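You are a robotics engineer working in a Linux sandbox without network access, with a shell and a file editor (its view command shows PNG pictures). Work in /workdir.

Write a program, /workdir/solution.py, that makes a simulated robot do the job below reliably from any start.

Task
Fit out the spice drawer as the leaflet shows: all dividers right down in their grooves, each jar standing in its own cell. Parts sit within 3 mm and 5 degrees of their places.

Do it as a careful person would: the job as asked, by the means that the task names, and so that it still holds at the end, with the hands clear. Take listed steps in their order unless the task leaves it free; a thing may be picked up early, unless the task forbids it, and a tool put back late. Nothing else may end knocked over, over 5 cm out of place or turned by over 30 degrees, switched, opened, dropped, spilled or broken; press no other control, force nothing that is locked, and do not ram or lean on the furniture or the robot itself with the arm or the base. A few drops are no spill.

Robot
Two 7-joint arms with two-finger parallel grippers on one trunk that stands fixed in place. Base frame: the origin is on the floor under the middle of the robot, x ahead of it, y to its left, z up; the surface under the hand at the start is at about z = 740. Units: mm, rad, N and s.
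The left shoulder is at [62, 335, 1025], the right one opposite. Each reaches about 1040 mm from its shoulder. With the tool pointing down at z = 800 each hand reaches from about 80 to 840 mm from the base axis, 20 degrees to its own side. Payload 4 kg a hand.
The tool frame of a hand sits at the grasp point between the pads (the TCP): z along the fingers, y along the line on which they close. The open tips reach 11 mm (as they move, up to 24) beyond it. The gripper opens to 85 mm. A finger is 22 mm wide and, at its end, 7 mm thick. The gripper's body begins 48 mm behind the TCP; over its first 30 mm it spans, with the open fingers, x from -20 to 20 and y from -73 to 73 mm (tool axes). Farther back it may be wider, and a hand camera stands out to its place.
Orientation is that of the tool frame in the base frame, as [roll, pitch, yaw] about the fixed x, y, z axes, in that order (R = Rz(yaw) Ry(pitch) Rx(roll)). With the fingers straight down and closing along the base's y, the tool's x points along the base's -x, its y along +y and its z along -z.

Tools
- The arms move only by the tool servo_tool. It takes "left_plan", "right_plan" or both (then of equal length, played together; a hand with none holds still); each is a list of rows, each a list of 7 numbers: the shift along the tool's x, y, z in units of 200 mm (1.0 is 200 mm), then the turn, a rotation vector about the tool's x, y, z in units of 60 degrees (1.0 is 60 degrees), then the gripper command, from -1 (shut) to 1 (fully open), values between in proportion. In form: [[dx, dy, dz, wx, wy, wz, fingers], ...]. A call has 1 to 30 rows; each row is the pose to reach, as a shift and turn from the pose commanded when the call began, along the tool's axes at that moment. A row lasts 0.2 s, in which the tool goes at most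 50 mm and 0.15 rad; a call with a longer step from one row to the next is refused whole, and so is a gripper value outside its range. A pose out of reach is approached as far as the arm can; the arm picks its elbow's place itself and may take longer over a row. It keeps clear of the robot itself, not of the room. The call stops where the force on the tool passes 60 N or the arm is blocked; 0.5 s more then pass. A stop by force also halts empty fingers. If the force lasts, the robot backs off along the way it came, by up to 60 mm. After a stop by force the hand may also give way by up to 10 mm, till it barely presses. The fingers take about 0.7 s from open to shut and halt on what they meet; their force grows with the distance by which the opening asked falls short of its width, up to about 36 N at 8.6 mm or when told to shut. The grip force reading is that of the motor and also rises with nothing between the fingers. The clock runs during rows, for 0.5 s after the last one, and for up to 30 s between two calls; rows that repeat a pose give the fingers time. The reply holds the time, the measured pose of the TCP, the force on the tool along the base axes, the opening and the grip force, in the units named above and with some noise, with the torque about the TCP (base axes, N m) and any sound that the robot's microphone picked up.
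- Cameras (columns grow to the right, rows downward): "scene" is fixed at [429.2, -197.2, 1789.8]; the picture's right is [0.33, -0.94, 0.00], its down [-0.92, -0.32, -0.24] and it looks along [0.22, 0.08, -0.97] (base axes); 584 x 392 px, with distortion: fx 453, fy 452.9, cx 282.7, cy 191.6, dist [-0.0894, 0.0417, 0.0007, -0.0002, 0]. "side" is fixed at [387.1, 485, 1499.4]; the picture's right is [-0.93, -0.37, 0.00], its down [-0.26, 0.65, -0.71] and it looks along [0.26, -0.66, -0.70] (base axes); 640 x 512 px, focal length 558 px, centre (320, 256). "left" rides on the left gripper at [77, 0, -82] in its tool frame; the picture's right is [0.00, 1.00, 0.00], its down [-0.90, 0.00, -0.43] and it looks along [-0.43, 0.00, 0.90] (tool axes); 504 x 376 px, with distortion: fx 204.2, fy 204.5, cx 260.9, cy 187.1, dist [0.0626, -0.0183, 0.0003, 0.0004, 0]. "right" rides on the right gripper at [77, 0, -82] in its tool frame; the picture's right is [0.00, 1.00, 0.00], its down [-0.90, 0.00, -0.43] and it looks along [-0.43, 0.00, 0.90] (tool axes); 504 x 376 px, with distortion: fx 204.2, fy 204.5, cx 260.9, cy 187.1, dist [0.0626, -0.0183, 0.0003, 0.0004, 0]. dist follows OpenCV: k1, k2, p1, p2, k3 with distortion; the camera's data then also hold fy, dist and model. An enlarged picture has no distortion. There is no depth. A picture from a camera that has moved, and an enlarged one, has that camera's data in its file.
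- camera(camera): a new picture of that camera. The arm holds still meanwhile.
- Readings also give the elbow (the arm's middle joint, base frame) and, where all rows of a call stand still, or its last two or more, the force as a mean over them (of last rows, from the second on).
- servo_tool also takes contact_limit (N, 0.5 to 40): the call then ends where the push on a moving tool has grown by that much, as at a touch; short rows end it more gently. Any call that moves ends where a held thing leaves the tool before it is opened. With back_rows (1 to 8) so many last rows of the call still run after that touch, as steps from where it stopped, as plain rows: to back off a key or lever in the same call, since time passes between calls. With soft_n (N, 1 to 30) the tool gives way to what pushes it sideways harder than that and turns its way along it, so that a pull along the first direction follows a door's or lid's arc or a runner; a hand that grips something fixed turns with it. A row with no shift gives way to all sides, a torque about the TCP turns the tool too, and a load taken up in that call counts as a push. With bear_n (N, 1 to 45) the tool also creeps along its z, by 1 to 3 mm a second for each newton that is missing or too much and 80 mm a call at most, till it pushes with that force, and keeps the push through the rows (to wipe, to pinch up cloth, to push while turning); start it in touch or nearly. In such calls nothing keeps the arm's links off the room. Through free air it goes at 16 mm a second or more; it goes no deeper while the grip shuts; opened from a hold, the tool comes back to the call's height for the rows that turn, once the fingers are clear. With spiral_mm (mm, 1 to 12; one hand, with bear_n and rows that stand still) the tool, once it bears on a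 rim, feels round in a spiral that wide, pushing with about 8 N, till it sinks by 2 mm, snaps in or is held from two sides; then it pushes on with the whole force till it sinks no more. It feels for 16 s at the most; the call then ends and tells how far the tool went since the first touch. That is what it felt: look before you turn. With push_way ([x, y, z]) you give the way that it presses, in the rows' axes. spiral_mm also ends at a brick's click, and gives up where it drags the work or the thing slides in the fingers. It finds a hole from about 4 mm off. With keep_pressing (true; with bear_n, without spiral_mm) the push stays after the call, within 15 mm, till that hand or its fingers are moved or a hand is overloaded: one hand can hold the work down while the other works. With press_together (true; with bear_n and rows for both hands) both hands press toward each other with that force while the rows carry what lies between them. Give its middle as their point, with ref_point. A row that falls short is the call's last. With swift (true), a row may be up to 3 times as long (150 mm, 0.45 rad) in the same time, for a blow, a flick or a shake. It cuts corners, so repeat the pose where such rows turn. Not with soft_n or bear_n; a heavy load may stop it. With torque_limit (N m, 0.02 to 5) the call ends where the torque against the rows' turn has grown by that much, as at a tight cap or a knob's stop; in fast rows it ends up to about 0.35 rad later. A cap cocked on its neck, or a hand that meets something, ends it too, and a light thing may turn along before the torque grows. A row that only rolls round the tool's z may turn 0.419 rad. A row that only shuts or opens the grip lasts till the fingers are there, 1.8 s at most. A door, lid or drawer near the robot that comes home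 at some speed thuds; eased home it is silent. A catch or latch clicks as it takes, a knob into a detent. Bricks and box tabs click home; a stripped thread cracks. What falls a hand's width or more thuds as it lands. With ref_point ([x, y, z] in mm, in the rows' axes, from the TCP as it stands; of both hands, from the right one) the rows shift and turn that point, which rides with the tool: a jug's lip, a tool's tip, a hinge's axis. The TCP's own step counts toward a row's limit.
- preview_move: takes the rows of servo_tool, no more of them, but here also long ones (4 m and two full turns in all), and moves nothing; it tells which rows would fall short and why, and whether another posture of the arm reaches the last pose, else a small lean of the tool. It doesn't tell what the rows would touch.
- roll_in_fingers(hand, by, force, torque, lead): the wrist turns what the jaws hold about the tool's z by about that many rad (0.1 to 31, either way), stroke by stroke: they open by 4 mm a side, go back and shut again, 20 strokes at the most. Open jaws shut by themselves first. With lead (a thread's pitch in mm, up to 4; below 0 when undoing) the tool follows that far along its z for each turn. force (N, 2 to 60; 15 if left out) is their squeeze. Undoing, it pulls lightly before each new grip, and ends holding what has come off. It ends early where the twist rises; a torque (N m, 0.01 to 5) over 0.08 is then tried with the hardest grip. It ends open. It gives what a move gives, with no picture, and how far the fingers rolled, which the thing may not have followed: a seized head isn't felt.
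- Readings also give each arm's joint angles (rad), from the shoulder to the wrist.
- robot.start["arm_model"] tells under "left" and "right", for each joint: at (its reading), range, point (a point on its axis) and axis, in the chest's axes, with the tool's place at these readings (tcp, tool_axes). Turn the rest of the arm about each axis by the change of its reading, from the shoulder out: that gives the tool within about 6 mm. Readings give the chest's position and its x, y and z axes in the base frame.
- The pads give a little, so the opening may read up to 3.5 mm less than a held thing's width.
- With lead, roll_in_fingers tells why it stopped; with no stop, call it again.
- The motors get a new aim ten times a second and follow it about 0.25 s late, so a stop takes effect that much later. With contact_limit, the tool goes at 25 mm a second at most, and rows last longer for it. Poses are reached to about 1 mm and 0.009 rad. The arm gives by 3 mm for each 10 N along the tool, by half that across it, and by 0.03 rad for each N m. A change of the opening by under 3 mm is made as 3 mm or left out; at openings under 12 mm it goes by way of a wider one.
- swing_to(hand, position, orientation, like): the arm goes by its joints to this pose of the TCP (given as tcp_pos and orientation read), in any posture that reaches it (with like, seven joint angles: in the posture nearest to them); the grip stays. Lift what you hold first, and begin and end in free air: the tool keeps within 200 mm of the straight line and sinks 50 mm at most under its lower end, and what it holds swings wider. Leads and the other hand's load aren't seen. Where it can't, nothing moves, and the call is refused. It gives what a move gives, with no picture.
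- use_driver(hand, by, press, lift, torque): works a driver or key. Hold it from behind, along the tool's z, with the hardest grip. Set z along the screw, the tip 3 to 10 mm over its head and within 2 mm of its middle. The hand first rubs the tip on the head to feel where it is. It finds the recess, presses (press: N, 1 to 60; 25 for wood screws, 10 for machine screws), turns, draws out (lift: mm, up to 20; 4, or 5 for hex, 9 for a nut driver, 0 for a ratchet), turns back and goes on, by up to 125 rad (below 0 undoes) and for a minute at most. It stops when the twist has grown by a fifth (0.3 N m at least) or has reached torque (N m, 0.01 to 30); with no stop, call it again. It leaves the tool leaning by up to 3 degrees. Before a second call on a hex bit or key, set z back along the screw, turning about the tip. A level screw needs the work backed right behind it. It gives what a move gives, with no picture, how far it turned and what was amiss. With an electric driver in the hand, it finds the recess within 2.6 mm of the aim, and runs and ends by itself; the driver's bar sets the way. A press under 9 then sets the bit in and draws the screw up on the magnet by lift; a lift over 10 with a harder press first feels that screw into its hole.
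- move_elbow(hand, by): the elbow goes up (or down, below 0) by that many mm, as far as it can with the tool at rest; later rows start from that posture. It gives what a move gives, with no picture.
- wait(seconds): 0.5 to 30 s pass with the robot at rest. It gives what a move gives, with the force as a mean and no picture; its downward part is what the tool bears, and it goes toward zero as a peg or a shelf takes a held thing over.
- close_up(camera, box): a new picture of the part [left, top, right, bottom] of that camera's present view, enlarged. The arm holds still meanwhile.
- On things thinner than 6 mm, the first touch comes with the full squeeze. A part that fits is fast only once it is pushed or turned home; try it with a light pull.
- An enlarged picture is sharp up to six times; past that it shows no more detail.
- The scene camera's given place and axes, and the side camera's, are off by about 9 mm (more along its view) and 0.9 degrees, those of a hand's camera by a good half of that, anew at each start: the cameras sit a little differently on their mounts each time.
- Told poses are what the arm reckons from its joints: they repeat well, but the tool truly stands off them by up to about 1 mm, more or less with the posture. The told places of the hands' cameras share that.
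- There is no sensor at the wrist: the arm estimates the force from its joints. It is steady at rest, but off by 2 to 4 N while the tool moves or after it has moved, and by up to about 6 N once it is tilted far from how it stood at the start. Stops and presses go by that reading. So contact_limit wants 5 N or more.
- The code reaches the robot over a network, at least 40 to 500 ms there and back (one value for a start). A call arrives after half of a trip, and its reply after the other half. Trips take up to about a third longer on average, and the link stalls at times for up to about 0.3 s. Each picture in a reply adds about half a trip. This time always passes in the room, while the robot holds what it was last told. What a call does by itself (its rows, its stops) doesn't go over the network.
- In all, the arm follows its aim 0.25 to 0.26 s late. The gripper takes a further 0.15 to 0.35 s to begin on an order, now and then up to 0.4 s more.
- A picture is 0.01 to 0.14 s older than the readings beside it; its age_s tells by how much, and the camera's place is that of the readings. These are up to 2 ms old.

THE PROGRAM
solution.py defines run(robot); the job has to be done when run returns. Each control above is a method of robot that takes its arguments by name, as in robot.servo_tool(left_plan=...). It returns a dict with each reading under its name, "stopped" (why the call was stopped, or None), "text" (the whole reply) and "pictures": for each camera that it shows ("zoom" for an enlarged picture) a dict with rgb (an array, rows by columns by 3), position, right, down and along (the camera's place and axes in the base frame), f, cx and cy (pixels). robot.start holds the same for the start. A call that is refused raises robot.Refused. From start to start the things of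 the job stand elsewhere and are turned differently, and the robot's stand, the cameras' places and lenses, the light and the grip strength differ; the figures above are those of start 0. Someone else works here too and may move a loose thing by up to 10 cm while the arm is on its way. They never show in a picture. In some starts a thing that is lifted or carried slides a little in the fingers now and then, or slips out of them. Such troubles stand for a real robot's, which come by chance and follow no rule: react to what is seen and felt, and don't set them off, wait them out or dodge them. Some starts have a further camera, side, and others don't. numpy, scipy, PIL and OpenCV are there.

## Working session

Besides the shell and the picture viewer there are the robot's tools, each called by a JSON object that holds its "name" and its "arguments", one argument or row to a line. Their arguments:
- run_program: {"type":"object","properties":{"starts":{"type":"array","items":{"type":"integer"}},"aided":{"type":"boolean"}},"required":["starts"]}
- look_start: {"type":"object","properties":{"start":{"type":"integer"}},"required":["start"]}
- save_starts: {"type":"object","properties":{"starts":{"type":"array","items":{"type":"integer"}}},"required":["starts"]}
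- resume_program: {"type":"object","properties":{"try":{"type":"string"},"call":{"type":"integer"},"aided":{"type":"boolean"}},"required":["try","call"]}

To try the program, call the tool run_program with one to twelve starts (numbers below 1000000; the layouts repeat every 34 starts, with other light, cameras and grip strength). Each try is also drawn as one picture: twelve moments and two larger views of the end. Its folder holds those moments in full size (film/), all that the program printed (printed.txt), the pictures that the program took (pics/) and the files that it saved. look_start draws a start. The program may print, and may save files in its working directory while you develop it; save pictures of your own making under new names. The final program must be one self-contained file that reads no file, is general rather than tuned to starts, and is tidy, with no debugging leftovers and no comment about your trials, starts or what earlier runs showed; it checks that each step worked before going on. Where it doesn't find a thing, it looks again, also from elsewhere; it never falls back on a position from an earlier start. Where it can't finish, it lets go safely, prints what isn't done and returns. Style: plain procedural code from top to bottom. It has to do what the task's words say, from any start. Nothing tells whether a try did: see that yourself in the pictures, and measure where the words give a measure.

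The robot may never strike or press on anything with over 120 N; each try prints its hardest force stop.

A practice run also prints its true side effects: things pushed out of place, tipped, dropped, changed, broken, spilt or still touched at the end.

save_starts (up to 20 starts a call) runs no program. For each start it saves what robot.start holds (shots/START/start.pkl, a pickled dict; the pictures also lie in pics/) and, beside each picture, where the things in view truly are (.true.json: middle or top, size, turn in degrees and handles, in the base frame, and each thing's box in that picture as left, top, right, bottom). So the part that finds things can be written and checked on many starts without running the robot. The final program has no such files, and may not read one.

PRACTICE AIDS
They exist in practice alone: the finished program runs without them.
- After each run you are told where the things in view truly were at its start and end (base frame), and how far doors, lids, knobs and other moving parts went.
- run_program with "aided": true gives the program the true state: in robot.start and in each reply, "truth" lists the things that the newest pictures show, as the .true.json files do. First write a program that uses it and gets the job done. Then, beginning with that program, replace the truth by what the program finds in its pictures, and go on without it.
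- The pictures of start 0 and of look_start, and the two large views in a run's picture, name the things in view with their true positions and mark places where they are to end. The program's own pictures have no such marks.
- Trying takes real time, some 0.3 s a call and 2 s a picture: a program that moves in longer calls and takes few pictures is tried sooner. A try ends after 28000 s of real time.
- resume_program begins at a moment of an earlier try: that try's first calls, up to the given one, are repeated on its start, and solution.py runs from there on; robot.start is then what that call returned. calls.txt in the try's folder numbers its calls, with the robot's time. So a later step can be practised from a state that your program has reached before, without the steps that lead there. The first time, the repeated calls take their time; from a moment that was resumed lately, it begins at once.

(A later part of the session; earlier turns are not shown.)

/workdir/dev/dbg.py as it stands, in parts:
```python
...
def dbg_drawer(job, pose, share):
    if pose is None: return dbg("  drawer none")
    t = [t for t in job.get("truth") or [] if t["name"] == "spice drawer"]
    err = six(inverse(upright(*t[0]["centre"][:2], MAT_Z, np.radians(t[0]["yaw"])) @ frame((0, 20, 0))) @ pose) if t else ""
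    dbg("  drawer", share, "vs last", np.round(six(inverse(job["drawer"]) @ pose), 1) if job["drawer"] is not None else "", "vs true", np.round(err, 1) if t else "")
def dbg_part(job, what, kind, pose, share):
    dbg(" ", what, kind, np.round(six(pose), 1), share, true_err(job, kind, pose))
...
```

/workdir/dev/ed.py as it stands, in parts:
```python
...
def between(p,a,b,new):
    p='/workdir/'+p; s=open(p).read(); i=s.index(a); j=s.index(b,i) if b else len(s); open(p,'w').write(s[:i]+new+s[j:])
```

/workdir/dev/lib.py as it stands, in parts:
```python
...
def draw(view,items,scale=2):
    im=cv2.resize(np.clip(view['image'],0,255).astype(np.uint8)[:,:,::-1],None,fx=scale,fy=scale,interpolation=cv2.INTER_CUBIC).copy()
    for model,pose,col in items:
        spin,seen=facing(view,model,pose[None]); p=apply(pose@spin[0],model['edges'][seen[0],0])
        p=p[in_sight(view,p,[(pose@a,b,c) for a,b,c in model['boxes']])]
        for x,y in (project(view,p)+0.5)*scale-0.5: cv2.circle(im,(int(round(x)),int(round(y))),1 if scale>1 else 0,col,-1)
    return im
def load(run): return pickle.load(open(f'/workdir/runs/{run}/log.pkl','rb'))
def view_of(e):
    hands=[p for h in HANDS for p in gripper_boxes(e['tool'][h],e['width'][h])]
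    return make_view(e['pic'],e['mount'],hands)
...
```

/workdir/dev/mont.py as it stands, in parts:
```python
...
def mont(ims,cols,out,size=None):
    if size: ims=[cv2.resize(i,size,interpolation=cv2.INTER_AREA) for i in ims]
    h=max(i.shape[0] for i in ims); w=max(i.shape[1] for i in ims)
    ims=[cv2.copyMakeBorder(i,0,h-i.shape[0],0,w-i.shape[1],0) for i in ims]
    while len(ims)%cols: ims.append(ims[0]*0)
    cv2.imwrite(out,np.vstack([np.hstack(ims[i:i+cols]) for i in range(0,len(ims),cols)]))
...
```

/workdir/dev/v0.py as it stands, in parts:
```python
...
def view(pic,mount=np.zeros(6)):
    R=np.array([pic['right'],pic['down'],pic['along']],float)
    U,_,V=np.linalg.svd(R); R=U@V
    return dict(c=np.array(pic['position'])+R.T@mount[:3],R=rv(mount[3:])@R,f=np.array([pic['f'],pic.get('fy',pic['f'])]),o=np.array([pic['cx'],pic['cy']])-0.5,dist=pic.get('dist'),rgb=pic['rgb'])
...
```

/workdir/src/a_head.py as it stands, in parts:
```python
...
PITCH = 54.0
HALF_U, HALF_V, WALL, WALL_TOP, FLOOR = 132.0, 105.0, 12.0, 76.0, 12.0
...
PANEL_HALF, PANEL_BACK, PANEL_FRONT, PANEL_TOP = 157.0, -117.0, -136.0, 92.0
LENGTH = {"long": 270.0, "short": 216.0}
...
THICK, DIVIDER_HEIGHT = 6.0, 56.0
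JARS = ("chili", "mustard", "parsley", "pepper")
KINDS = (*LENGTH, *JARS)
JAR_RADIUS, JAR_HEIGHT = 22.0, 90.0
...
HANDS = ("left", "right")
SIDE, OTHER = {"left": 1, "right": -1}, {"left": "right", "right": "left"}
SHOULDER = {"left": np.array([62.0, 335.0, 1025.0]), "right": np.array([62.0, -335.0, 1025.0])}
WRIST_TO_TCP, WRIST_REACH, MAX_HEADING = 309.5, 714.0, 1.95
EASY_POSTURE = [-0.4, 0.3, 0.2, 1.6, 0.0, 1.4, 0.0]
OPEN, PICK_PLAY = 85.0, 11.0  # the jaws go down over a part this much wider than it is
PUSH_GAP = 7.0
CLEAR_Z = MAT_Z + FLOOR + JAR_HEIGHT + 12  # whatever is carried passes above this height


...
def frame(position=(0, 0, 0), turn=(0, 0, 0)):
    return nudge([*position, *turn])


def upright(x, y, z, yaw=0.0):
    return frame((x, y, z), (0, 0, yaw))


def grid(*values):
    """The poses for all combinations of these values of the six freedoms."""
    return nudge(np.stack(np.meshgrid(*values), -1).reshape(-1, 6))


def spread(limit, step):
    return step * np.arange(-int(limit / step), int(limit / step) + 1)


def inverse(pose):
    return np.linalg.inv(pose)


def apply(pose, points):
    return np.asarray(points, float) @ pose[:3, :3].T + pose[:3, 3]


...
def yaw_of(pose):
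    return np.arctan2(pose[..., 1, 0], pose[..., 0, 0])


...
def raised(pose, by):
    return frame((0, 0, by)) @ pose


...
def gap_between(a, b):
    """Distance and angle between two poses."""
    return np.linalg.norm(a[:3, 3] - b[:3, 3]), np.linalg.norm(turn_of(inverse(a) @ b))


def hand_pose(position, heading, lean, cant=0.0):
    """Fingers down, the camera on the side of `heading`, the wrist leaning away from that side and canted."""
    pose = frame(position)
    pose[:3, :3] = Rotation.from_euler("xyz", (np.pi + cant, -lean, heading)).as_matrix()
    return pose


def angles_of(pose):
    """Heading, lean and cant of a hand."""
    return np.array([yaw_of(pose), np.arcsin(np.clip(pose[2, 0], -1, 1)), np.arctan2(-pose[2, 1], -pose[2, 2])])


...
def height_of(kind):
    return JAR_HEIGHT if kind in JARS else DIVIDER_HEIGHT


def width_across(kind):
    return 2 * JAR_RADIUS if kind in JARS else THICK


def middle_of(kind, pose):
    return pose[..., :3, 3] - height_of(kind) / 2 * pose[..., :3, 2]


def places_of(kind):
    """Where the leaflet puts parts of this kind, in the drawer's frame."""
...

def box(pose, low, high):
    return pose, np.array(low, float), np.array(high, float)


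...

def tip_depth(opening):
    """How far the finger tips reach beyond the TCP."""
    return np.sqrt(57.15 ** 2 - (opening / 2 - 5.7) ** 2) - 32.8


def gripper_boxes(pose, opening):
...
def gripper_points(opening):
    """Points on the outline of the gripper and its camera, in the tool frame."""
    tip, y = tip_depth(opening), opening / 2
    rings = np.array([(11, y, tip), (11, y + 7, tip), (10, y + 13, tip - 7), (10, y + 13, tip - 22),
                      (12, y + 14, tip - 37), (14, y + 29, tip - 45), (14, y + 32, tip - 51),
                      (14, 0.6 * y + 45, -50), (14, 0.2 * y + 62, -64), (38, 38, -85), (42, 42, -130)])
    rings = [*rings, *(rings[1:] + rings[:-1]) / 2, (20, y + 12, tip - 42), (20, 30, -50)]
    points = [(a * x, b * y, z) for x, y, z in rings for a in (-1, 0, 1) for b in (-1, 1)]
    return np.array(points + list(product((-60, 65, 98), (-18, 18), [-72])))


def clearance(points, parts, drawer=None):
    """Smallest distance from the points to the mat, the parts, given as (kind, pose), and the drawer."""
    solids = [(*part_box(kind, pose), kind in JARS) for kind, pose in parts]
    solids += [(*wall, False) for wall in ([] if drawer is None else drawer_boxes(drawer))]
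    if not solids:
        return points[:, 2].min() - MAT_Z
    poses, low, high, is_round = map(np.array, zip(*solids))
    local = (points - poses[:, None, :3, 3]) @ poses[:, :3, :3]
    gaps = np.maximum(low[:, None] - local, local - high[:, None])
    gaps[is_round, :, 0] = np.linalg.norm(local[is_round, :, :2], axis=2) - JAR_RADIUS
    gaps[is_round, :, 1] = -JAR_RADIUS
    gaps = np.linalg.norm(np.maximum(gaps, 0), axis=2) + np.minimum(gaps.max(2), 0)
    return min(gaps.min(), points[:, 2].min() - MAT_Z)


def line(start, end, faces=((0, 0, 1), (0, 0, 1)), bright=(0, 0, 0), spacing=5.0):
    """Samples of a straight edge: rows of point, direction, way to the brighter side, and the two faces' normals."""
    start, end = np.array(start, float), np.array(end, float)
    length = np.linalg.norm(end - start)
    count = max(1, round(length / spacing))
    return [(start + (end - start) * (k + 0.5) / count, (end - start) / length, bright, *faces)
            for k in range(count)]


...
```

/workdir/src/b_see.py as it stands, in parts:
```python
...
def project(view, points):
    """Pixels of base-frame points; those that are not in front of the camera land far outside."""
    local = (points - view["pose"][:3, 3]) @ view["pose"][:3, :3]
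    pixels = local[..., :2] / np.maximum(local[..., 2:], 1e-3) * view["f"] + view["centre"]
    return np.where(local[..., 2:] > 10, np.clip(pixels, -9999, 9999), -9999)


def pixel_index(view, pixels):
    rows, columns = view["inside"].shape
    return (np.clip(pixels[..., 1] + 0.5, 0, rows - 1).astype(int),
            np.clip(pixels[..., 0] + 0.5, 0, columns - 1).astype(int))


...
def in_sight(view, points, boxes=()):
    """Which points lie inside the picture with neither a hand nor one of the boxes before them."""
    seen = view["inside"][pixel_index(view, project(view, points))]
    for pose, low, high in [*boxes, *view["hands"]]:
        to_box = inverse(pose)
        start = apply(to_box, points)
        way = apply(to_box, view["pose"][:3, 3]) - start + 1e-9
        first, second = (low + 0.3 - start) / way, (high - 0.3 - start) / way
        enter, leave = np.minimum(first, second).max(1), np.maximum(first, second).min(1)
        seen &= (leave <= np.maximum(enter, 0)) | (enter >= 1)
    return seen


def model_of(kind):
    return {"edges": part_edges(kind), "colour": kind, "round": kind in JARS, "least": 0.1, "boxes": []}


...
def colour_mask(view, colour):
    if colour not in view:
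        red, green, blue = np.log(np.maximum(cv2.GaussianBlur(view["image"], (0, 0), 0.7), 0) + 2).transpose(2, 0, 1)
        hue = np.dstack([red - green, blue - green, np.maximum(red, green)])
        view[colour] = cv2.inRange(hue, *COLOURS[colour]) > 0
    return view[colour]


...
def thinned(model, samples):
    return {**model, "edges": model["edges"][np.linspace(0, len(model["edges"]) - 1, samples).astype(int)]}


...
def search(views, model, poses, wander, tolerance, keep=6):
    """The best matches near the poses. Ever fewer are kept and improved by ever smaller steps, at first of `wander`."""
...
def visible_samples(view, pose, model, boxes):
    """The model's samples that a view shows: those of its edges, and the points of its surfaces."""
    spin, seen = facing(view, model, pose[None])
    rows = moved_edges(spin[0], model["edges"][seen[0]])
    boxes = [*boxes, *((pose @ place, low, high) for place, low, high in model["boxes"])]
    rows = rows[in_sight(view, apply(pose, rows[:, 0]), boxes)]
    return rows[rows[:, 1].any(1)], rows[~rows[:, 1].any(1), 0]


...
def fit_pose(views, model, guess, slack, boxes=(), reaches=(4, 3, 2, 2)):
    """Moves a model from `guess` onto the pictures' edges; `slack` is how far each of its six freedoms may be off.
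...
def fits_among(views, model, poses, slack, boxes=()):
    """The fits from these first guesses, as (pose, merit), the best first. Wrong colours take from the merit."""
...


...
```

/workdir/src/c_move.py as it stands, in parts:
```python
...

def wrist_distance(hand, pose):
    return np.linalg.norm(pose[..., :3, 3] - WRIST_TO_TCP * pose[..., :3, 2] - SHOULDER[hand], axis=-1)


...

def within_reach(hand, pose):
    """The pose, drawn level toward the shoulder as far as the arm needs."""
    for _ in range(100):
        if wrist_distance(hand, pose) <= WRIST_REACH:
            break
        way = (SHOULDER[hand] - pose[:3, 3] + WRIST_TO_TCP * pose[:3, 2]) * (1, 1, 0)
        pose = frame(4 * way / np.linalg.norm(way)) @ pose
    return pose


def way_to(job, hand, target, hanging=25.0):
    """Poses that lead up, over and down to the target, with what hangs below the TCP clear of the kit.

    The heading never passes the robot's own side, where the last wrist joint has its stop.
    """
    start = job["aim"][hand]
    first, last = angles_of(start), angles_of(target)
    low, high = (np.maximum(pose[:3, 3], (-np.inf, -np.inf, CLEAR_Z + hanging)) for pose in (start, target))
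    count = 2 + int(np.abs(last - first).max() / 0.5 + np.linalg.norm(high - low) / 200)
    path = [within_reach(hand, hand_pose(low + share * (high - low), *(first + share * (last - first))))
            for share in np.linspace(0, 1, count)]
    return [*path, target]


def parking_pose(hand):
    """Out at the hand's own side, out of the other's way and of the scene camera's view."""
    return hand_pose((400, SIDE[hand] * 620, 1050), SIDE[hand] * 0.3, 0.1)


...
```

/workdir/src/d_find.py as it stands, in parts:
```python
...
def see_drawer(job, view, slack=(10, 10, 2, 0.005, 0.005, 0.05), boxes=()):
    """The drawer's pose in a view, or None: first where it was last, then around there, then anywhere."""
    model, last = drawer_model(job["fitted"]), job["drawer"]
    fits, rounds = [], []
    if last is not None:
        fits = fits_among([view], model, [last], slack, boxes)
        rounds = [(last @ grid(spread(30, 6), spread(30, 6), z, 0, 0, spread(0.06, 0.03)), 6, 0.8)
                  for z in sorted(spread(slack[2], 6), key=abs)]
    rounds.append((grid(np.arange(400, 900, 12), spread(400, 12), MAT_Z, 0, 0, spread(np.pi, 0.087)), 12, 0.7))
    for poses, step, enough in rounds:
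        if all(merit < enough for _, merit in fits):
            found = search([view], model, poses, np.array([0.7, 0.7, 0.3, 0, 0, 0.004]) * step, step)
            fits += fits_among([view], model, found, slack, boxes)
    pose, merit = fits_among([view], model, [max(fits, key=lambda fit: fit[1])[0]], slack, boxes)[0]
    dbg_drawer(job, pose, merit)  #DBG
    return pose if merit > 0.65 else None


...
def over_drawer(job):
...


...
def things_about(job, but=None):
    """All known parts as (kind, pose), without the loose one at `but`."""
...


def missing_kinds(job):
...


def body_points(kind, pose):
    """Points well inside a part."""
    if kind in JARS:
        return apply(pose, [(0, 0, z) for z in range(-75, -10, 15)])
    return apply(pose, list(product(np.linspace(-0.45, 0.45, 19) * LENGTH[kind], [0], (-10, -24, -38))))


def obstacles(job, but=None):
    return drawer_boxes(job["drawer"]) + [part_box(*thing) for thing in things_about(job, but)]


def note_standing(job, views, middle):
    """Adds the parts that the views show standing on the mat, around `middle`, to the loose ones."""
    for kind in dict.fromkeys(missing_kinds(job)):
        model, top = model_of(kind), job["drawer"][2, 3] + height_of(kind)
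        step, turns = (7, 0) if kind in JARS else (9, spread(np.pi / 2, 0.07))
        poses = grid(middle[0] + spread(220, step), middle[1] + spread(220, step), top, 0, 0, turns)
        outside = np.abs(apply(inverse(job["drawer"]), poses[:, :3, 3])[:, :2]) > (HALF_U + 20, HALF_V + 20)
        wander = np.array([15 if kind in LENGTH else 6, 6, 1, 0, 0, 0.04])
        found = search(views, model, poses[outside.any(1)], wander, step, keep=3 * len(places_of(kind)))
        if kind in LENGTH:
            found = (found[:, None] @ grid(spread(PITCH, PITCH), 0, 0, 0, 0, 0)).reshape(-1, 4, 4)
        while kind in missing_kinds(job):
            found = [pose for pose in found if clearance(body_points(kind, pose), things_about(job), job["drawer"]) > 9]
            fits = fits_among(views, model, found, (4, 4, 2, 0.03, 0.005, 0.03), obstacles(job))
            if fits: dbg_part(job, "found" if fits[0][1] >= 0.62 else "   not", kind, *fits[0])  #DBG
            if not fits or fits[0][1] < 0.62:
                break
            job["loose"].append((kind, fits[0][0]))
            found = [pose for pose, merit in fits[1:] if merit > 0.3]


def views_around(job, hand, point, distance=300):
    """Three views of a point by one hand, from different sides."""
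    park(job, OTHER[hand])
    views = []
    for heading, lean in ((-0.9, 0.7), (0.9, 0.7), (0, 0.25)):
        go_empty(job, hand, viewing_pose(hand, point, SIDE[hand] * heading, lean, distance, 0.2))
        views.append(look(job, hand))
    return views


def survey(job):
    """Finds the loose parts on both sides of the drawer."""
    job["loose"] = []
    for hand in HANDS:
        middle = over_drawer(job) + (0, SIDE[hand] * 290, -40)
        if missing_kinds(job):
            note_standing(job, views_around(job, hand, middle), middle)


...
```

View /workdir/tmp/a.png

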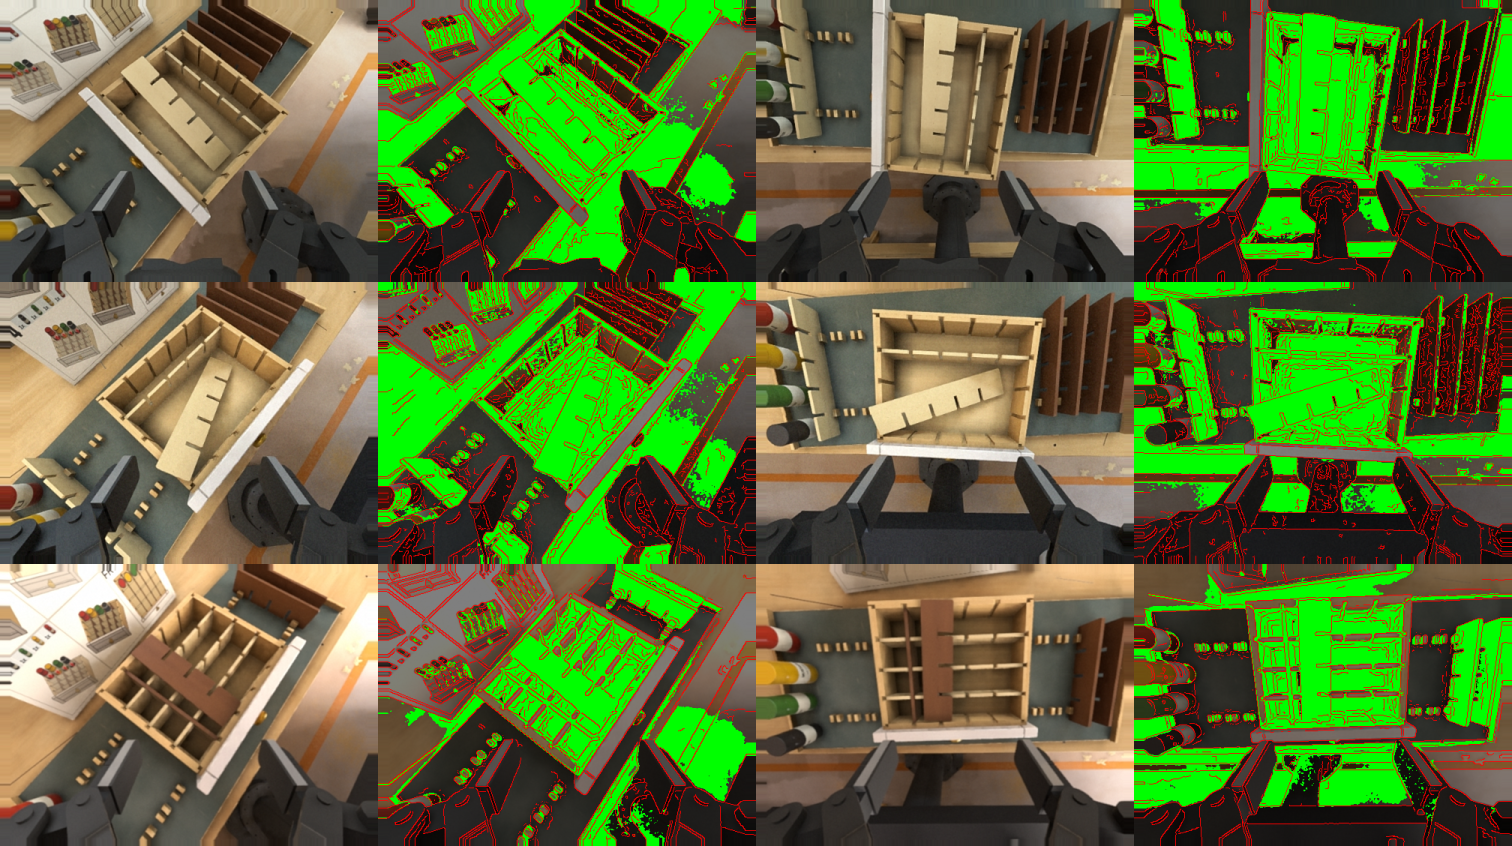

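```bash
cd /workdir && free -g | head -2 && cp -r src old/src_v2 && python3 - <<'E'
import sys; sys.path.insert(0,'dev'); from ed import *
# --- solids as 4-tuples, general clearance
between('src/a_head.py','def box(','def tip_depth','''def box(pose, low, high, is_round=False):
    return pose, np.array(low, float), np.array(high, float), is_round


def drawer_boxes(pose):
    u, v = HALF_U + WALL, HALF_V + WALL
    return [box(pose, (HALF_U, -v, 0), (u, v, WALL_TOP)), box(pose, (-u, -v, 0), (-HALF_U, v, WALL_TOP)),
            box(pose, (-u, HALF_V, 0), (u, v, WALL_TOP)), box(pose, (-u, -v, 0), (u, -HALF_V, WALL_TOP)),
            box(pose, (-PANEL_HALF, PANEL_FRONT, 0), (PANEL_HALF, PANEL_BACK, PANEL_TOP)),
            box(pose, (-u, -v, -50), (u, v, FLOOR - GRAZE)), box(pose, (-900, -900, -200), (900, 900, -GRAZE))]


def part_box(kind, pose):
    x, y = (JAR_RADIUS, JAR_RADIUS) if kind in JARS else (LENGTH[kind] / 2, THICK / 2)
    return box(pose, (-x, -y, -height_of(kind)), (x, y, 0), kind in JARS)


def body_points(kind):
    """Points on the middle plane of a divider, or on the axis of a jar."""
    if kind in JARS:
        return np.array([(0, 0, z) for z in range(-75, -10, 15)], float)
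    return np.array(list(product(np.linspace(-0.45, 0.45, 19) * LENGTH[kind], [0], (-10, -28, -46))))


''')
between('src/a_head.py','def clearance','def line(','''def distances(points, boxes):
    """Every point's distance from the nearest of the boxes; below 0 inside one."""
    nearest = np.full(points.shape[:-1], np.inf)
    for pose, low, high, is_round in boxes:
        local = (points - pose[:3, 3]) @ pose[:3, :3]
        gaps = np.maximum(low - local, local - high)
        if is_round:
            gaps[..., 0], gaps[..., 1] = np.hypot(local[..., 0], local[..., 1]) - high[0], -high[0]
        nearest = np.minimum(nearest, np.linalg.norm(np.maximum(gaps, 0), axis=-1) + np.minimum(gaps.max(-1), 0))
    return nearest


def clearance(poses, points, boxes):
    """For a pose, or each of a stack, how far the points that it carries stay from the boxes."""
    return distances(apply(poses, points), boxes).min(-1)


''')
sub('src/a_head.py','''    return np.asarray(points, float) @ pose[:3, :3].T + pose[:3, 3]
''','''    moved = np.atleast_2d(points) @ pose[..., :3, :3].swapaxes(-1, -2) + pose[..., None, :3, 3]
    return moved if np.ndim(points) > 1 else moved[..., 0, :]
''')
sub('src/a_head.py','''def spread(limit''','''def combined(*stacks):
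    """The products of one pose from each of these stacks, for all choices."""
    poses = np.eye(4)[None]
    for stack in stacks:
        poses = (poses[:, None] @ np.reshape(stack, (-1, 4, 4))).reshape(-1, 4, 4)
    return poses


def spread(limit''')
sub('src/a_head.py','PUSH_GAP = 7.0\n','PUSH_GAP = 7.0\nGRAZE = 2.0  # the fingertips may be aimed this near to the mat and the drawer\'s floor\n')
sub('src/a_head.py','JAR_HEIGHT + 12  #','JAR_HEIGHT + 22  #')
sub('src/b_see.py','for pose, low, high in [*boxes, *view["hands"]]:','for pose, low, high, _ in [*boxes, *view["hands"]]:')
sub('src/b_see.py','*((pose @ place, low, high) for place, low, high in model["boxes"])]','*((pose @ place, *shape) for place, *shape in model["boxes"])]')
sub('dev/lib.py','[(pose@a,b,c) for a,b,c in model','[(pose@a,b,c,d) for a,b,c,d in model')
between('src/d_find.py','def body_points','def views_around','''def obstacles(job, but=None):
    return drawer_boxes(job["drawer"]) + [part_box(*thing) for thing in things_about(job, but)]


def in_the_open(job, kind, poses, leeway=0.0):
    """Those of the poses in which a part would not lie inside something that is known."""
    least = (14 if kind in JARS else 0.5) - leeway
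    return poses[clearance(poses, body_points(kind), obstacles(job)) > least]


def standing_guesses(job, views, kind, middle):
    """Likely poses of a part that stands on the mat around `middle`."""
    step, turns = (7, 0) if kind in JARS else (9, spread(np.pi / 2, 0.07))
    top = job["drawer"][2, 3] + height_of(kind)
    poses = grid(middle[0] + spread(220, step), middle[1] + spread(220, step), top, 0, 0, turns)
    outside = np.abs(apply(inverse(job["drawer"]), poses[:, :3, 3])[:, :2]) > (HALF_U + 20, HALF_V + 20)
    wander = np.array([15 if kind in LENGTH else 6, 6, 1, 0, 0, 0.04])
    return search(views, model_of(kind), poses[outside.any(1)], wander, step, keep=3 * len(places_of(kind)))


def fallen_guesses(job, views, kind, middle):
    """Likely poses of a part that lies in any way around `middle`: jars by their colour, dividers by a long edge."""
    centre = upright(*middle[:2], job["drawer"][2, 3])
    if kind in JARS:
        spots = combined(centre, grid(spread(240, 9), spread(240, 9), np.arange(4, 150, 9), 0, 0, 0))
        votes = sum(colour_mask(view, kind)[pixel_index(view, project(view, spots[:, :3, 3]))] for view in views)
        spots = spots[(votes >= 2) & (distances(spots[:, :3, 3], obstacles(job)) > 8)]
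        spots = spots[::1 + len(spots) // 4000]
        axes = combined(grid(0, 0, 0, 0, 0, np.arange(0, 6.28, 0.35)), grid(0, 0, 0, 0, np.arange(0, 3.2, 0.39), 0))
        poses, wander = combined(spots, axes, frame((0, 0, 20))), (6, 6, 6, 0.2, 0.2, 0)
    else:
        edge = {**model_of(kind), "edges": np.array(line((-100, 0, 0), (100, 0, 0), spacing=16))}
        starts = combined(centre, grid(0, 0, 0, 0, 0, spread(np.pi / 2, 0.065)),
                          grid(spread(160, 40), spread(220, 9), np.arange(6, 120, 14), 0, 0, 0))
        edges = [search(views, edge, starts @ frame(turn=(0, slope, 0)), np.array([15, 5, 8, 0, 0.06, 0.04]), 8, keep=40)
                 for slope in spread(0.45, 0.11)]
        rolls = grid(spread(40, 20), 0, 0, np.arange(0, 6.28, 0.26), 0, 0)
        poses, wander = combined(np.concatenate(edges), rolls), (12, 3, 3, 0.15, 0.02, 0.02)
    poses = in_the_open(job, kind, poses, 3)
    return search(views, model_of(kind), poses, np.array(wander), 6, keep=25) if len(poses) else poses


def note_parts(job, views, middle, guess_with):
    """Adds the missing parts that the views show at the guessed poses to the loose ones."""
    for kind in dict.fromkeys(missing_kinds(job)):
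        model, flip = model_of(kind), frame((0, 0, -height_of(kind)), (np.pi, 0, 0))
        shifts = grid(spread(PITCH, PITCH) if kind in LENGTH else 0, 0, 0, 0, 0, 0)
        poses = combined(guess_with(job, views, kind, middle), shifts)
        if guess_with is fallen_guesses:
            poses = combined(poses, [np.eye(4), flip])
        while kind in missing_kinds(job):
            slack = (4, 4, 3, 0.06, 0.06 if kind in JARS else 0.02, 0.03)
            fits = fits_among(views, model, in_the_open(job, kind, poses, 2), slack, obstacles(job))
            fits = [(pose, merit) for pose, merit in fits if merit > 0.3 and len(in_the_open(job, kind, pose[None]))]
            for fit in fits[:3 if guess_with is fallen_guesses else 1]: dbg_part(job, "found" if fit is fits[0] and fit[1] >= 0.62 else "   not", kind, *fit)  #DBG
            if not fits or fits[0][1] < 0.62:
                break
            job["loose"].append((kind, fits[0][0]))
            poses = np.array([pose for pose, _ in fits])


''')
sub('src/d_find.py','note_standing(job, views_around(job, hand, middle), middle)','note_parts(job, views_around(job, hand, middle), middle, standing_guesses)')
sub('src/d_find.py','''        fits = fits_among([view], model, [last], slack, boxes)
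''','''        pose, share = fit_pose([view], model, last, slack, boxes)
        if share > 0.85:
            dbg_drawer(job, pose, share)  #DBG
            return pose
''')
sub('src/d_find.py','''    fits, rounds = [], []
''','''    fits, rounds = [], []
''')
E
cd dev && cat > t_fall.py <<'E'
from lib import *
import lib
ims=[]
for run in sys.argv[2:]:
    run=run.split('/')[-1]; L=load(run); print('==',run)
    idx=[i for i,e in enumerate(L) if e['tag']=='drop' and e['camera']!='scene']
    if len(idx)<9: continue
    e=L[idx[0]]
    job=dict(drawer=e['drawer'],fitted=e['fitted'],loose=e['loose'],truth=L[idx[0]-1]['truth'])
    kind=missing_kinds(job)[0]
    ts=[t for t in job['truth'] if t['tilt']>3]; c=np.array(ts[0]['centre']) if ts else over_drawer(job)
    mids=[over_drawer(job)+(0,290,-40),over_drawer(job)+(0,-290,-40),over_drawer(job)]
    k=int(np.argmin([np.linalg.norm(m-c) for m in mids])); vs=[view_of(L[i]) for i in idx[3*k:3*k+3]]
    t=time.time(); n=len(job['loose'])
    note_parts(job,vs,mids[k],fallen_guesses); print(round(time.time()-t))
    ims.append(draw(vs[2],[(model_of(kk),p,(0,255,0)) for kk,p in job['loose'][n:]],1))
mont(ims,3,f'/workdir/tmp/{sys.argv[1]}.png')
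E
(OMP_NUM_THREADS=1 python3 t_fall.py a 014_start37 015_start31 > ../tmp/s1.txt 2>&1 & OMP_NUM_THREADS=1 python3 t_fall.py b 015_start30 015_start39 > ../tmp/s2.txt 2>&1; wait; cat ../tmp/s1.txt ../tmp/s2.txt)
```

```text
               total        used        free      shared  buff/cache   available
Mem:               3           0           3           0           0           3
== 014_start37
  found long [692.5, 7.2, 800.7, 89.5, -16.5, 5.8] 0.94 true [0.4, 0.7, -0.1] tilt 90
     not long [692.5, 7.2, 800.7, 89.6, -16.5, 5.9] 0.94 true [0.4, 0.8, -0.1] tilt 90
     not long [692.5, 7.2, 800.8, 89.3, -16.6, 5.8] 0.93 true [0.4, 0.7, -0.0] tilt 90
56
== 015_start31
  found mustard [604.5, 185.0, 775.5, -118.0, 19.4, 116.8] 0.93 true [-0.0, 0.1, 1.2] tilt 90
     not mustard [604.4, 185.0, 775.9, -117.7, 19.0, 117.1] 0.92 true [0.1, 0.1, 1.1] tilt 90
     not mustard [604.4, 185.0, 776.0, -117.6, 19.0, 117.1] 0.92 true [0.1, 0.1, 1.1] tilt 90
5
== 015_start30
  found short [608.2, -90.4, 827.9, -89.8, -0.9, -2.7] 0.87 true [0.4, -0.2, 0.4] tilt 90
     not short [608.2, -90.4, 828.5, -88.4, -0.9, -2.6] 0.87 true [0.3, -0.2, 0.4] tilt 90
     not short [608.1, -90.4, 828.7, -88.3, -1.0, -2.7] 0.85 true [0.4, -0.1, 0.4] tilt 90
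55
== 015_start39
  found long [502.1, -16.2, 799.5, 89.5, -51.7, -65.1] 0.98 true [-0.3, 0.6, -1.3] tilt 95
     not long [502.1, -16.2, 799.6, 89.3, -51.6, -65.2] 0.98 true [-0.3, 0.6, -1.3] tilt 95
     not long [502.1, -16.3, 799.9, 88.9, -51.2, -65.3] 0.98 true [-0.3, 0.6, -1.3] tilt 95
58
```

```bash
cd /workdir && python3 - <<'E'
import sys; sys.path.insert(0,'dev'); from ed import *
sub('src/b_see.py','''    return {**model, "edges": model["edges"][np.linspace(0, len(model["edges"]) - 1, samples).astype(int)]}''','''    return {**model, "edges": model["edges"][np.unique(np.linspace(0, len(model["edges"]) - 1, samples).astype(int))]}''')
sub('src/a_head.py','WRIST_TO_TCP, WRIST_REACH, MAX_HEADING = 309.5, 714.0, 1.95','UPPER_ARM, FOREARM, WRIST_TO_TCP = 420.8, 314.4, 309.5\nWRIST_REACH, WRIST_BEND, MAX_HEADING = 714.0, 1.95, 1.95')
between('src/a_head.py','def width_across','def middle_of','''def width_in(kind, grip):
    """How wide a part is between the fingers, for the tool's pose in its frame or its pose in the tool's."""
    return 2 * JAR_RADIUS if kind in JARS else THICK if abs(grip[1, 1]) > 0.7 else DIVIDER_HEIGHT


def corners_of(kind):
    _, low, high, _ = part_box(kind, None)
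    return np.array(list(product(*zip(low, high))))


''')
sub('src/a_head.py','''(14, 0.6 * y + 45, -50), (14, 0.2 * y + 62, -64), (38, 38, -85), (42, 42, -130)])''','''(14, 0.6 * y + 45, -50), (14, 0.2 * y + 62, -64), (38, 38, -85), (42, 42, -130), (42, 42, -200)])''')
between('src/c_move.py','def wrist_distance','def within_reach','''def wrist_of(pose):
    return pose[..., :3, 3] - WRIST_TO_TCP * pose[..., :3, 2]


def wrist_distance(hand, pose):
    return np.linalg.norm(wrist_of(pose) - SHOULDER[hand], axis=-1)


def reachable(hand, pose):
    """Whether the arm gets to a pose, or to each of a stack, with its elbow up and its fingers pointing down."""
    wrist, span = wrist_of(pose) - SHOULDER[hand], wrist_distance(hand, pose)
    out = np.hypot(wrist[..., 0], wrist[..., 1])
    sag = np.arccos(np.clip((span ** 2 + FOREARM ** 2 - UPPER_ARM ** 2) / (2 * span * FOREARM), -1, 1))
    slope = np.arctan2(wrist[..., 2], out) - sag
    bend = np.cos(slope) * (wrist[..., :2] * pose[..., :2, 2]).sum(-1) / out + np.sin(slope) * pose[..., 2, 2]
    return ((np.abs(yaw_of(pose)) < MAX_HEADING) & (span < WRIST_REACH) & (out > 250)
            & (bend > np.cos(WRIST_BEND)) & (pose[..., 2, 2] < -0.5))


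def backed_off(tool, by):
    """The pose from which the fingers come onto a part: as straight above it as the slant of their pads allows."""
    way = np.array([0, 0, 1]) - tool[2, 1] * tool[:3, 1]
    return frame(by * way / np.linalg.norm(way)) @ tool


''')
between('src/c_move.py','def way_to','def parking_pose','''def way_to(job, hand, target):
    """Poses that lead up, over and down to the target, with the hand and what it holds clear of the kit.

    The heading never passes the robot's own side, where the last wrist joint has its stop.
    """
    start, points = job["aim"][hand], gripper_points(OPEN)
    if job["held"] is not None and job["holder"] == hand:
        points = apply(job["held"][1], corners_of(job["held"][0]))
    count = 2 + int(np.abs(angles_of(target) - angles_of(start)).max() / 0.3 + gap_between(start, target)[0] / 200)
    path = [hand_pose(position, *angles) for position, angles in zip(
        np.linspace(start[:3, 3], target[:3, 3], count), np.linspace(angles_of(start), angles_of(target), count))]
    path = [raised(pose, max(0, CLEAR_Z - apply(pose, points)[:, 2].min())) for pose in path]
    return [within_reach(hand, pose) for pose in path] + [target]


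''')
E
cat > src/e_plan.py <<'E'


# ---------------------------------------------------------------- planning

def tips_at(position, lean, width, heading=0.0):
    """The tool's pose that has the ends of the fingers, shut to `width`, at this position."""
    return hand_pose(position, heading, lean) @ frame((0, 0, -tip_depth(width)))


@lru_cache
def top_grips(kind):
    """Ways to hold a part for putting it in, the best first, each as its cost and the tool's pose in the part's frame."""
    offsets = {"long": {0: 0, -54: 9, 54: 9, -27: 7, 27: 7, -76: 18, 76: 18},
               "short": {27: 0, -27: 2, -81: 18, 81: 18}}.get(kind, {0: 0})
    sinks = {19: 0, 13: 12} if kind in JARS else {36: 0, 30: 6, 24: 12, 16: 22, 11: 30}
    leans = {0: 18, 10: 9, 15: 4, 20: 0, 25: 3, 30: 8, 35: 15, 40: 23, 45: 33}
    grips, width = [], width_in(kind, np.eye(4))
    for lean, sink, offset in product(leans, sinks, offsets):
        angle = np.radians(lean)
        grip = tips_at((offset + sink * np.tan(angle) / 2, 0, -sink), angle, width)
        if apply(grip, [(-20, 0, -50), (-38, 0, -85)])[:, 2].min() > 12:
            grips.append((leans[lean] + sinks[sink] + offsets[offset], grip))
    return sorted(grips, key=lambda grip: grip[0])


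@lru_cache
def side_grips(kind):
    """Ways to hold a part that lies, likewise: a divider by its long edges, a jar by its lower half."""
    if kind in JARS:
        side, width = frame((0, 0, -64), (0, np.pi / 2, 0)), 2 * JAR_RADIUS
        offsets, sinks = (0, -10), {14: 0, 8: 5, 3: 14}
    else:
        side, width = frame((0, 0, -DIVIDER_HEIGHT / 2), (np.pi / 2, 0, 0)), DIVIDER_HEIGHT
        offsets, sinks = spread(LENGTH[kind] / 2 - 20, 13.5), {20: 0, 11: 4, 2.8: 14}
    grips = []
    for lean, sink, offset, heading in product(spread(0.7, 0.23), sinks, offsets, (0, np.pi)):
        grip = side @ tips_at((offset, 0, 11 * abs(np.sin(lean)) - sink), lean, width, heading)
        grips.append((sinks[sink] + 0.15 * abs(offset) + (60 if sink < 5 else 20) * abs(lean), grip))
    return sorted(grips, key=lambda grip: grip[0])


@lru_cache
def turns_of(kind):
    """The turns about its upright that leave a part's shape as it is."""
    return grid(0, 0, 0, 0, 0, np.radians(np.arange(0, 360, 15 if kind in JARS else 180)))


def best_turn(job, hand, kind, grip, pose, boxes, opened_by):
    """The cost, and the turn of a part at `pose`, with which a grip suits the hand best; None if none does."""
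    tools, best = pose @ turns_of(kind) @ grip, None
    lift = max(CLEAR_Z - apply(pose, corners_of(kind))[:, 2].min(), 20)
    points = np.concatenate([gripper_points(width_in(kind, grip) + more) for more in (0, opened_by)])
    costs = 0.02 * wrist_distance(hand, tools) + np.abs(yaw_of(tools)) + 30 * np.abs(tools[:, 2, 1])
    costs[~(reachable(hand, tools) & reachable(hand, raised(tools, lift)))] = np.inf
    for index in np.argsort(costs):
        if costs[index] < (best[0] if best else np.inf):
            room = clearance(np.array([backed_off(tools[index], by) for by in (0, 20, 45)]), points, boxes).min()
            cost = costs[index] + 4 * max(0, 5.5 - room) + 15 * sum(
                gap_between(tools[index], tool)[0] < 12 and gap_between(tools[index], tool)[1] < 0.2
                for tool in job["failed"])
            if room > 1.5 and (best is None or cost < best[0]):
                best = cost, turns_of(kind)[index]
    return best


def plan_direct(job, kind, part, place):
    """The easiest way for one hand to take a part to its place, or None."""
    boxes, best = obstacles(job, part), None
    for (cost, grip), hand in product(top_grips(kind), HANDS):
        cost += 12 * is_across(job, hand, part)
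        if best is None or cost + 20 < best["cost"]:
            pick = best_turn(job, hand, kind, grip, part, boxes, PICK_PLAY)
            put = pick and best_turn(job, hand, kind, grip, job["drawer"] @ place, boxes, 8)
            if put and (best is None or cost + put[0] + pick[0] < best["cost"]):
                best = {"cost": cost + put[0] + pick[0], "hand": hand, "kind": kind, "part": part,
                        "grip": pick[1] @ grip, "goal": place @ put[1] @ inverse(pick[1])}
    return best


def is_across(job, hand, part):
    return SIDE[hand] * (part - job["drawer"])[1, 3] < -60


def hands_apart(kind, first, second):
    """How far two hands on one part stay from each other, while the second comes and the first goes."""
    openings = [width_in(kind, grip) + 16 for grip in (first, second)]
    coming, going = (combined(grip, grid(0, 0, (0, -25, -50), 0, 0, 0)) for grip in (second, first))
    return min(clearance(coming, gripper_points(openings[1]), gripper_boxes(first, openings[0])).min(),
               clearance(going, gripper_points(openings[0]), gripper_boxes(second, openings[1])).min())


def plan_meeting(job, giver, kind, first, second):
    """The cost, and the part's pose over the drawer, at which the other hand best takes it over; or None."""
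    taker = OTHER[giver]
    slants = np.array([hand_pose((0, 0, 0), *angles)
                       for angles in product(spread(1.6, 0.2), spread(0.9, 0.15), spread(0.9, 0.15))])
    poses = slants[slants[:, 2, 2] < -0.55] @ inverse(second)
    poses = poses[(poses @ first)[:, 2, 2] < -0.55]
    poses[:, :3, 3] -= middle_of(kind, poses)
    poses[:, 2, 3] += CLEAR_Z + 15 - apply(poses, corners_of(kind))[:, :, 2].min(1)
    shifts = grid((0, -50, -100), spread(60, 60), 0, 0, 0, 0)
    poses = combined(frame(job["drawer"][:3, 3] * (1, 1, 0)), shifts, poses)
    gives, takes = poses @ first, poses @ second
    apart = SIDE[giver] * (wrist_of(gives) - wrist_of(takes))[:, 1]
    costs = (0.05 * np.linalg.norm((middle_of(kind, poses) - job["drawer"][:3, 3])[:, :2], axis=1) - 0.05 * apart
             + sum(60 * (1 + tools[:, 2, 2]) ** 2 + 3 * yaw_of(tools) ** 2 for tools in (gives, takes)))
    fine = apart > 220
    for hand, tools in ((giver, gives), (taker, takes)):
        fine &= reachable(hand, tools) & reachable(hand, tools @ frame((0, 0, -110)))
        fine[fine] = apply(tools[fine], gripper_points(OPEN))[:, :, 2].min(1) > CLEAR_Z - 10
    return (costs[fine].min(), poses[fine][costs[fine].argmin()]) if fine.any() else None


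def plan_handover(job, kind, part, place):
    """The easiest way for one hand to lift a part that lies, and for the other to take it over and put it in."""
    boxes, options, upside_down = obstacles(job, part), [], frame((0, 0, -height_of(kind)), (np.pi, 0, 0))
    grips = side_grips(kind) + [(cost, upside_down @ grip) for cost, grip in top_grips(kind)[:60]]
    for giver in HANDS:
        picks, puts = [], []
        for cost, grip in grips:
            pick = best_turn(job, giver, kind, grip, part, boxes, PICK_PLAY)
            picks += [(cost + pick[0] + 12 * is_across(job, giver, part), pick[1] @ grip)] if pick else []
        for cost, grip in top_grips(kind):
            put = best_turn(job, OTHER[giver], kind, grip, job["drawer"] @ place, boxes, 8)
            puts += [(cost + put[0], turn @ grip, place @ put[1] @ inverse(turn))
                     for turn in (turns_of(kind)[::3 if kind in JARS else 1] if put else ())]
        options += [(pick[0] + put[0], giver, pick[1], *put[1:]) for pick, put in product(picks, puts)]
    plans = []
    for cost, giver, first, second, goal in sorted(options, key=lambda option: option[0])[:3000]:
        meeting = hands_apart(kind, first, second) > 10 and plan_meeting(job, giver, kind, first, second)
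        if meeting:
            plans.append({"cost": 100 + cost + meeting[0], "hand": giver, "kind": kind, "part": part, "grip": first,
                          "meeting": meeting[1], "second": second, "goal": goal})
        if len(plans) == 30:
            break
    return min(plans, key=lambda plan: plan["cost"], default=None)


def is_astray(job, kind, pose):
    """Whether a loose part does not simply stand on the mat."""
    return pose[2, 2] < np.cos(0.08) or pose[2, 3] - height_of(kind) > job["drawer"][2, 3] + 6


def plan_step(job, kind, place):
    """The easiest way to fill a place with a loose part of its kind, or None. One that is astray goes first."""
    parts = [part for name, part in job["loose"] if name == kind]
    astray = [part for part in parts if is_astray(job, kind, part)]
    for planner, some in ((plan_direct, astray), (plan_handover, astray), (plan_direct, parts)):
        plans = [plan for plan in (planner(job, kind, part, place) for part in some) if plan]
        if plans:
            return min(plans, key=lambda plan: plan["cost"])
    return None


def steps_left(job):
    """The places that are still empty, in the leaflet's order."""
    return [(kind, place) for kind in KINDS for place in places_of(kind)
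            if not any(name == kind and np.allclose(seat, place) for name, seat in job["fitted"])]


def cost_of_rest(job):
    """The cost of the hardest step that is left, and much more for each step that can't be done."""
    job, costs, hopeless = {**job, "fitted": list(job["fitted"])}, [0], 0
    for kind, place in steps_left(job):
        plan = plan_step(job, kind, place)
        hopeless += plan is None
        if plan:
            costs.append(plan["cost"])
            job["loose"] = [(name, pose) for name, pose in job["loose"] if pose is not plan["part"]]
            job["fitted"].append((kind, place))
    return max(costs) + 100 * hopeless


def drawer_outline():
    along, u, v = np.linspace(-1, 1, 13), HALF_U + WALL, HALF_V + WALL
    points = [*product(along * u, [v]), *product((-u, u), along * HALF_V),
              *product(along * PANEL_HALF, (PANEL_BACK, PANEL_FRONT)), (0, PANEL_FRONT - 22)]
    return np.array([(x, y, 45) for x, y in points])


def plan_drawer(job):
    """Where the drawer should stand for the rest of the job: as it is, or nearer the robot and between the racks."""
    cost, best = cost_of_rest(job), job["drawer"]
    racks = [part_box(*thing) for thing in job["stands"]]
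    for distance in range(0, 136, 15):
        if cost < 56 + 0.1 * distance:
            break
        stands = [frame((-distance, aside, 0)) @ job["drawer"] for aside in (0, -10, 10, -20, 20, -30, 30)]
        stand = max(stands, key=lambda pose: min(clearance(pose, drawer_outline(), racks), 32))
        if gap_between(stand, job["drawer"])[0] > 12 and stand[0, 3] > job["home"][0, 3] - 140:
            trial = cost_of_rest({**job, "drawer": stand}) + 6 + 0.1 * distance
            if trial < cost:
                cost, best = trial, stand
    return best
E
sed -n 1,200p dev/t_plan.py; cat dev/truth.py
```

```text
from lib import *
import builtins
def jobof(s):
    ts=things(s); loose=[(t['name'].split()[0],upright(*t['centre'][:2],t['foot_top_z'][1],np.radians(t['yaw']))) for t in ts if t['name'].split()[0] in COLOURS]
    return dict(drawer=tdrawer(ts),home=tdrawer(ts),loose=loose,fitted=[])
dbg=lambda *a:0
def one(s):
    job=jobof(s); t0=time.time(); D0=job['drawer']; D=plan_drawer(job); job['drawer']=D; out=[]
    n=len(job['loose']); gap=clearance(drawer_outline(D),job['loose'])
    for kind,place in steps_left(job):
        plans=[p for p in (plan_fit(job,kind,part,place) for k,part in job['loose'] if k==kind) if p]
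        if not plans: out.append('----'); continue
        p=min(plans,key=lambda p:p['cost']); job['loose']=[x for x in job['loose'] if x[1] is not p['part']]; job['fitted'].append((kind,place))
        out.append(p['hand'][0]+('*' if p['across'] else '')+str(round(np.degrees(angles_of(p['grip'])[1])))+(lambda t: f'({t[0]:.0f},{-t[2]:.0f})' if p['cost']>45 else '')(apply(p['grip'],(0,0,tip_depth(width_across(kind))))))
    return f"{s} n{n} {D0[:2,3].round()} yaw {np.degrees(yaw_of(D0)):.0f} pull {(D-D0)[:2,3].round()} gap {gap:.0f} {' '.join(out)} t {time.time()-t0:.1f}"
from multiprocessing import Pool
with Pool(2) as P: print('\n'.join(P.map(one,range(34))))
import json,glob,pickle,numpy as np
def things(s):
    th={}
    for f in glob.glob(f'/workdir/shots/{s}/pics/*.true.json'):
        for t in json.load(open(f))['things']: th[(t['name'],tuple(t['centre']))]=t
    return list(th.values())
def drawer_xy(t):
    a=np.radians(t['yaw']); return np.array(t['centre'][:2])+20*np.array([-np.sin(a),np.cos(a)]),a
```

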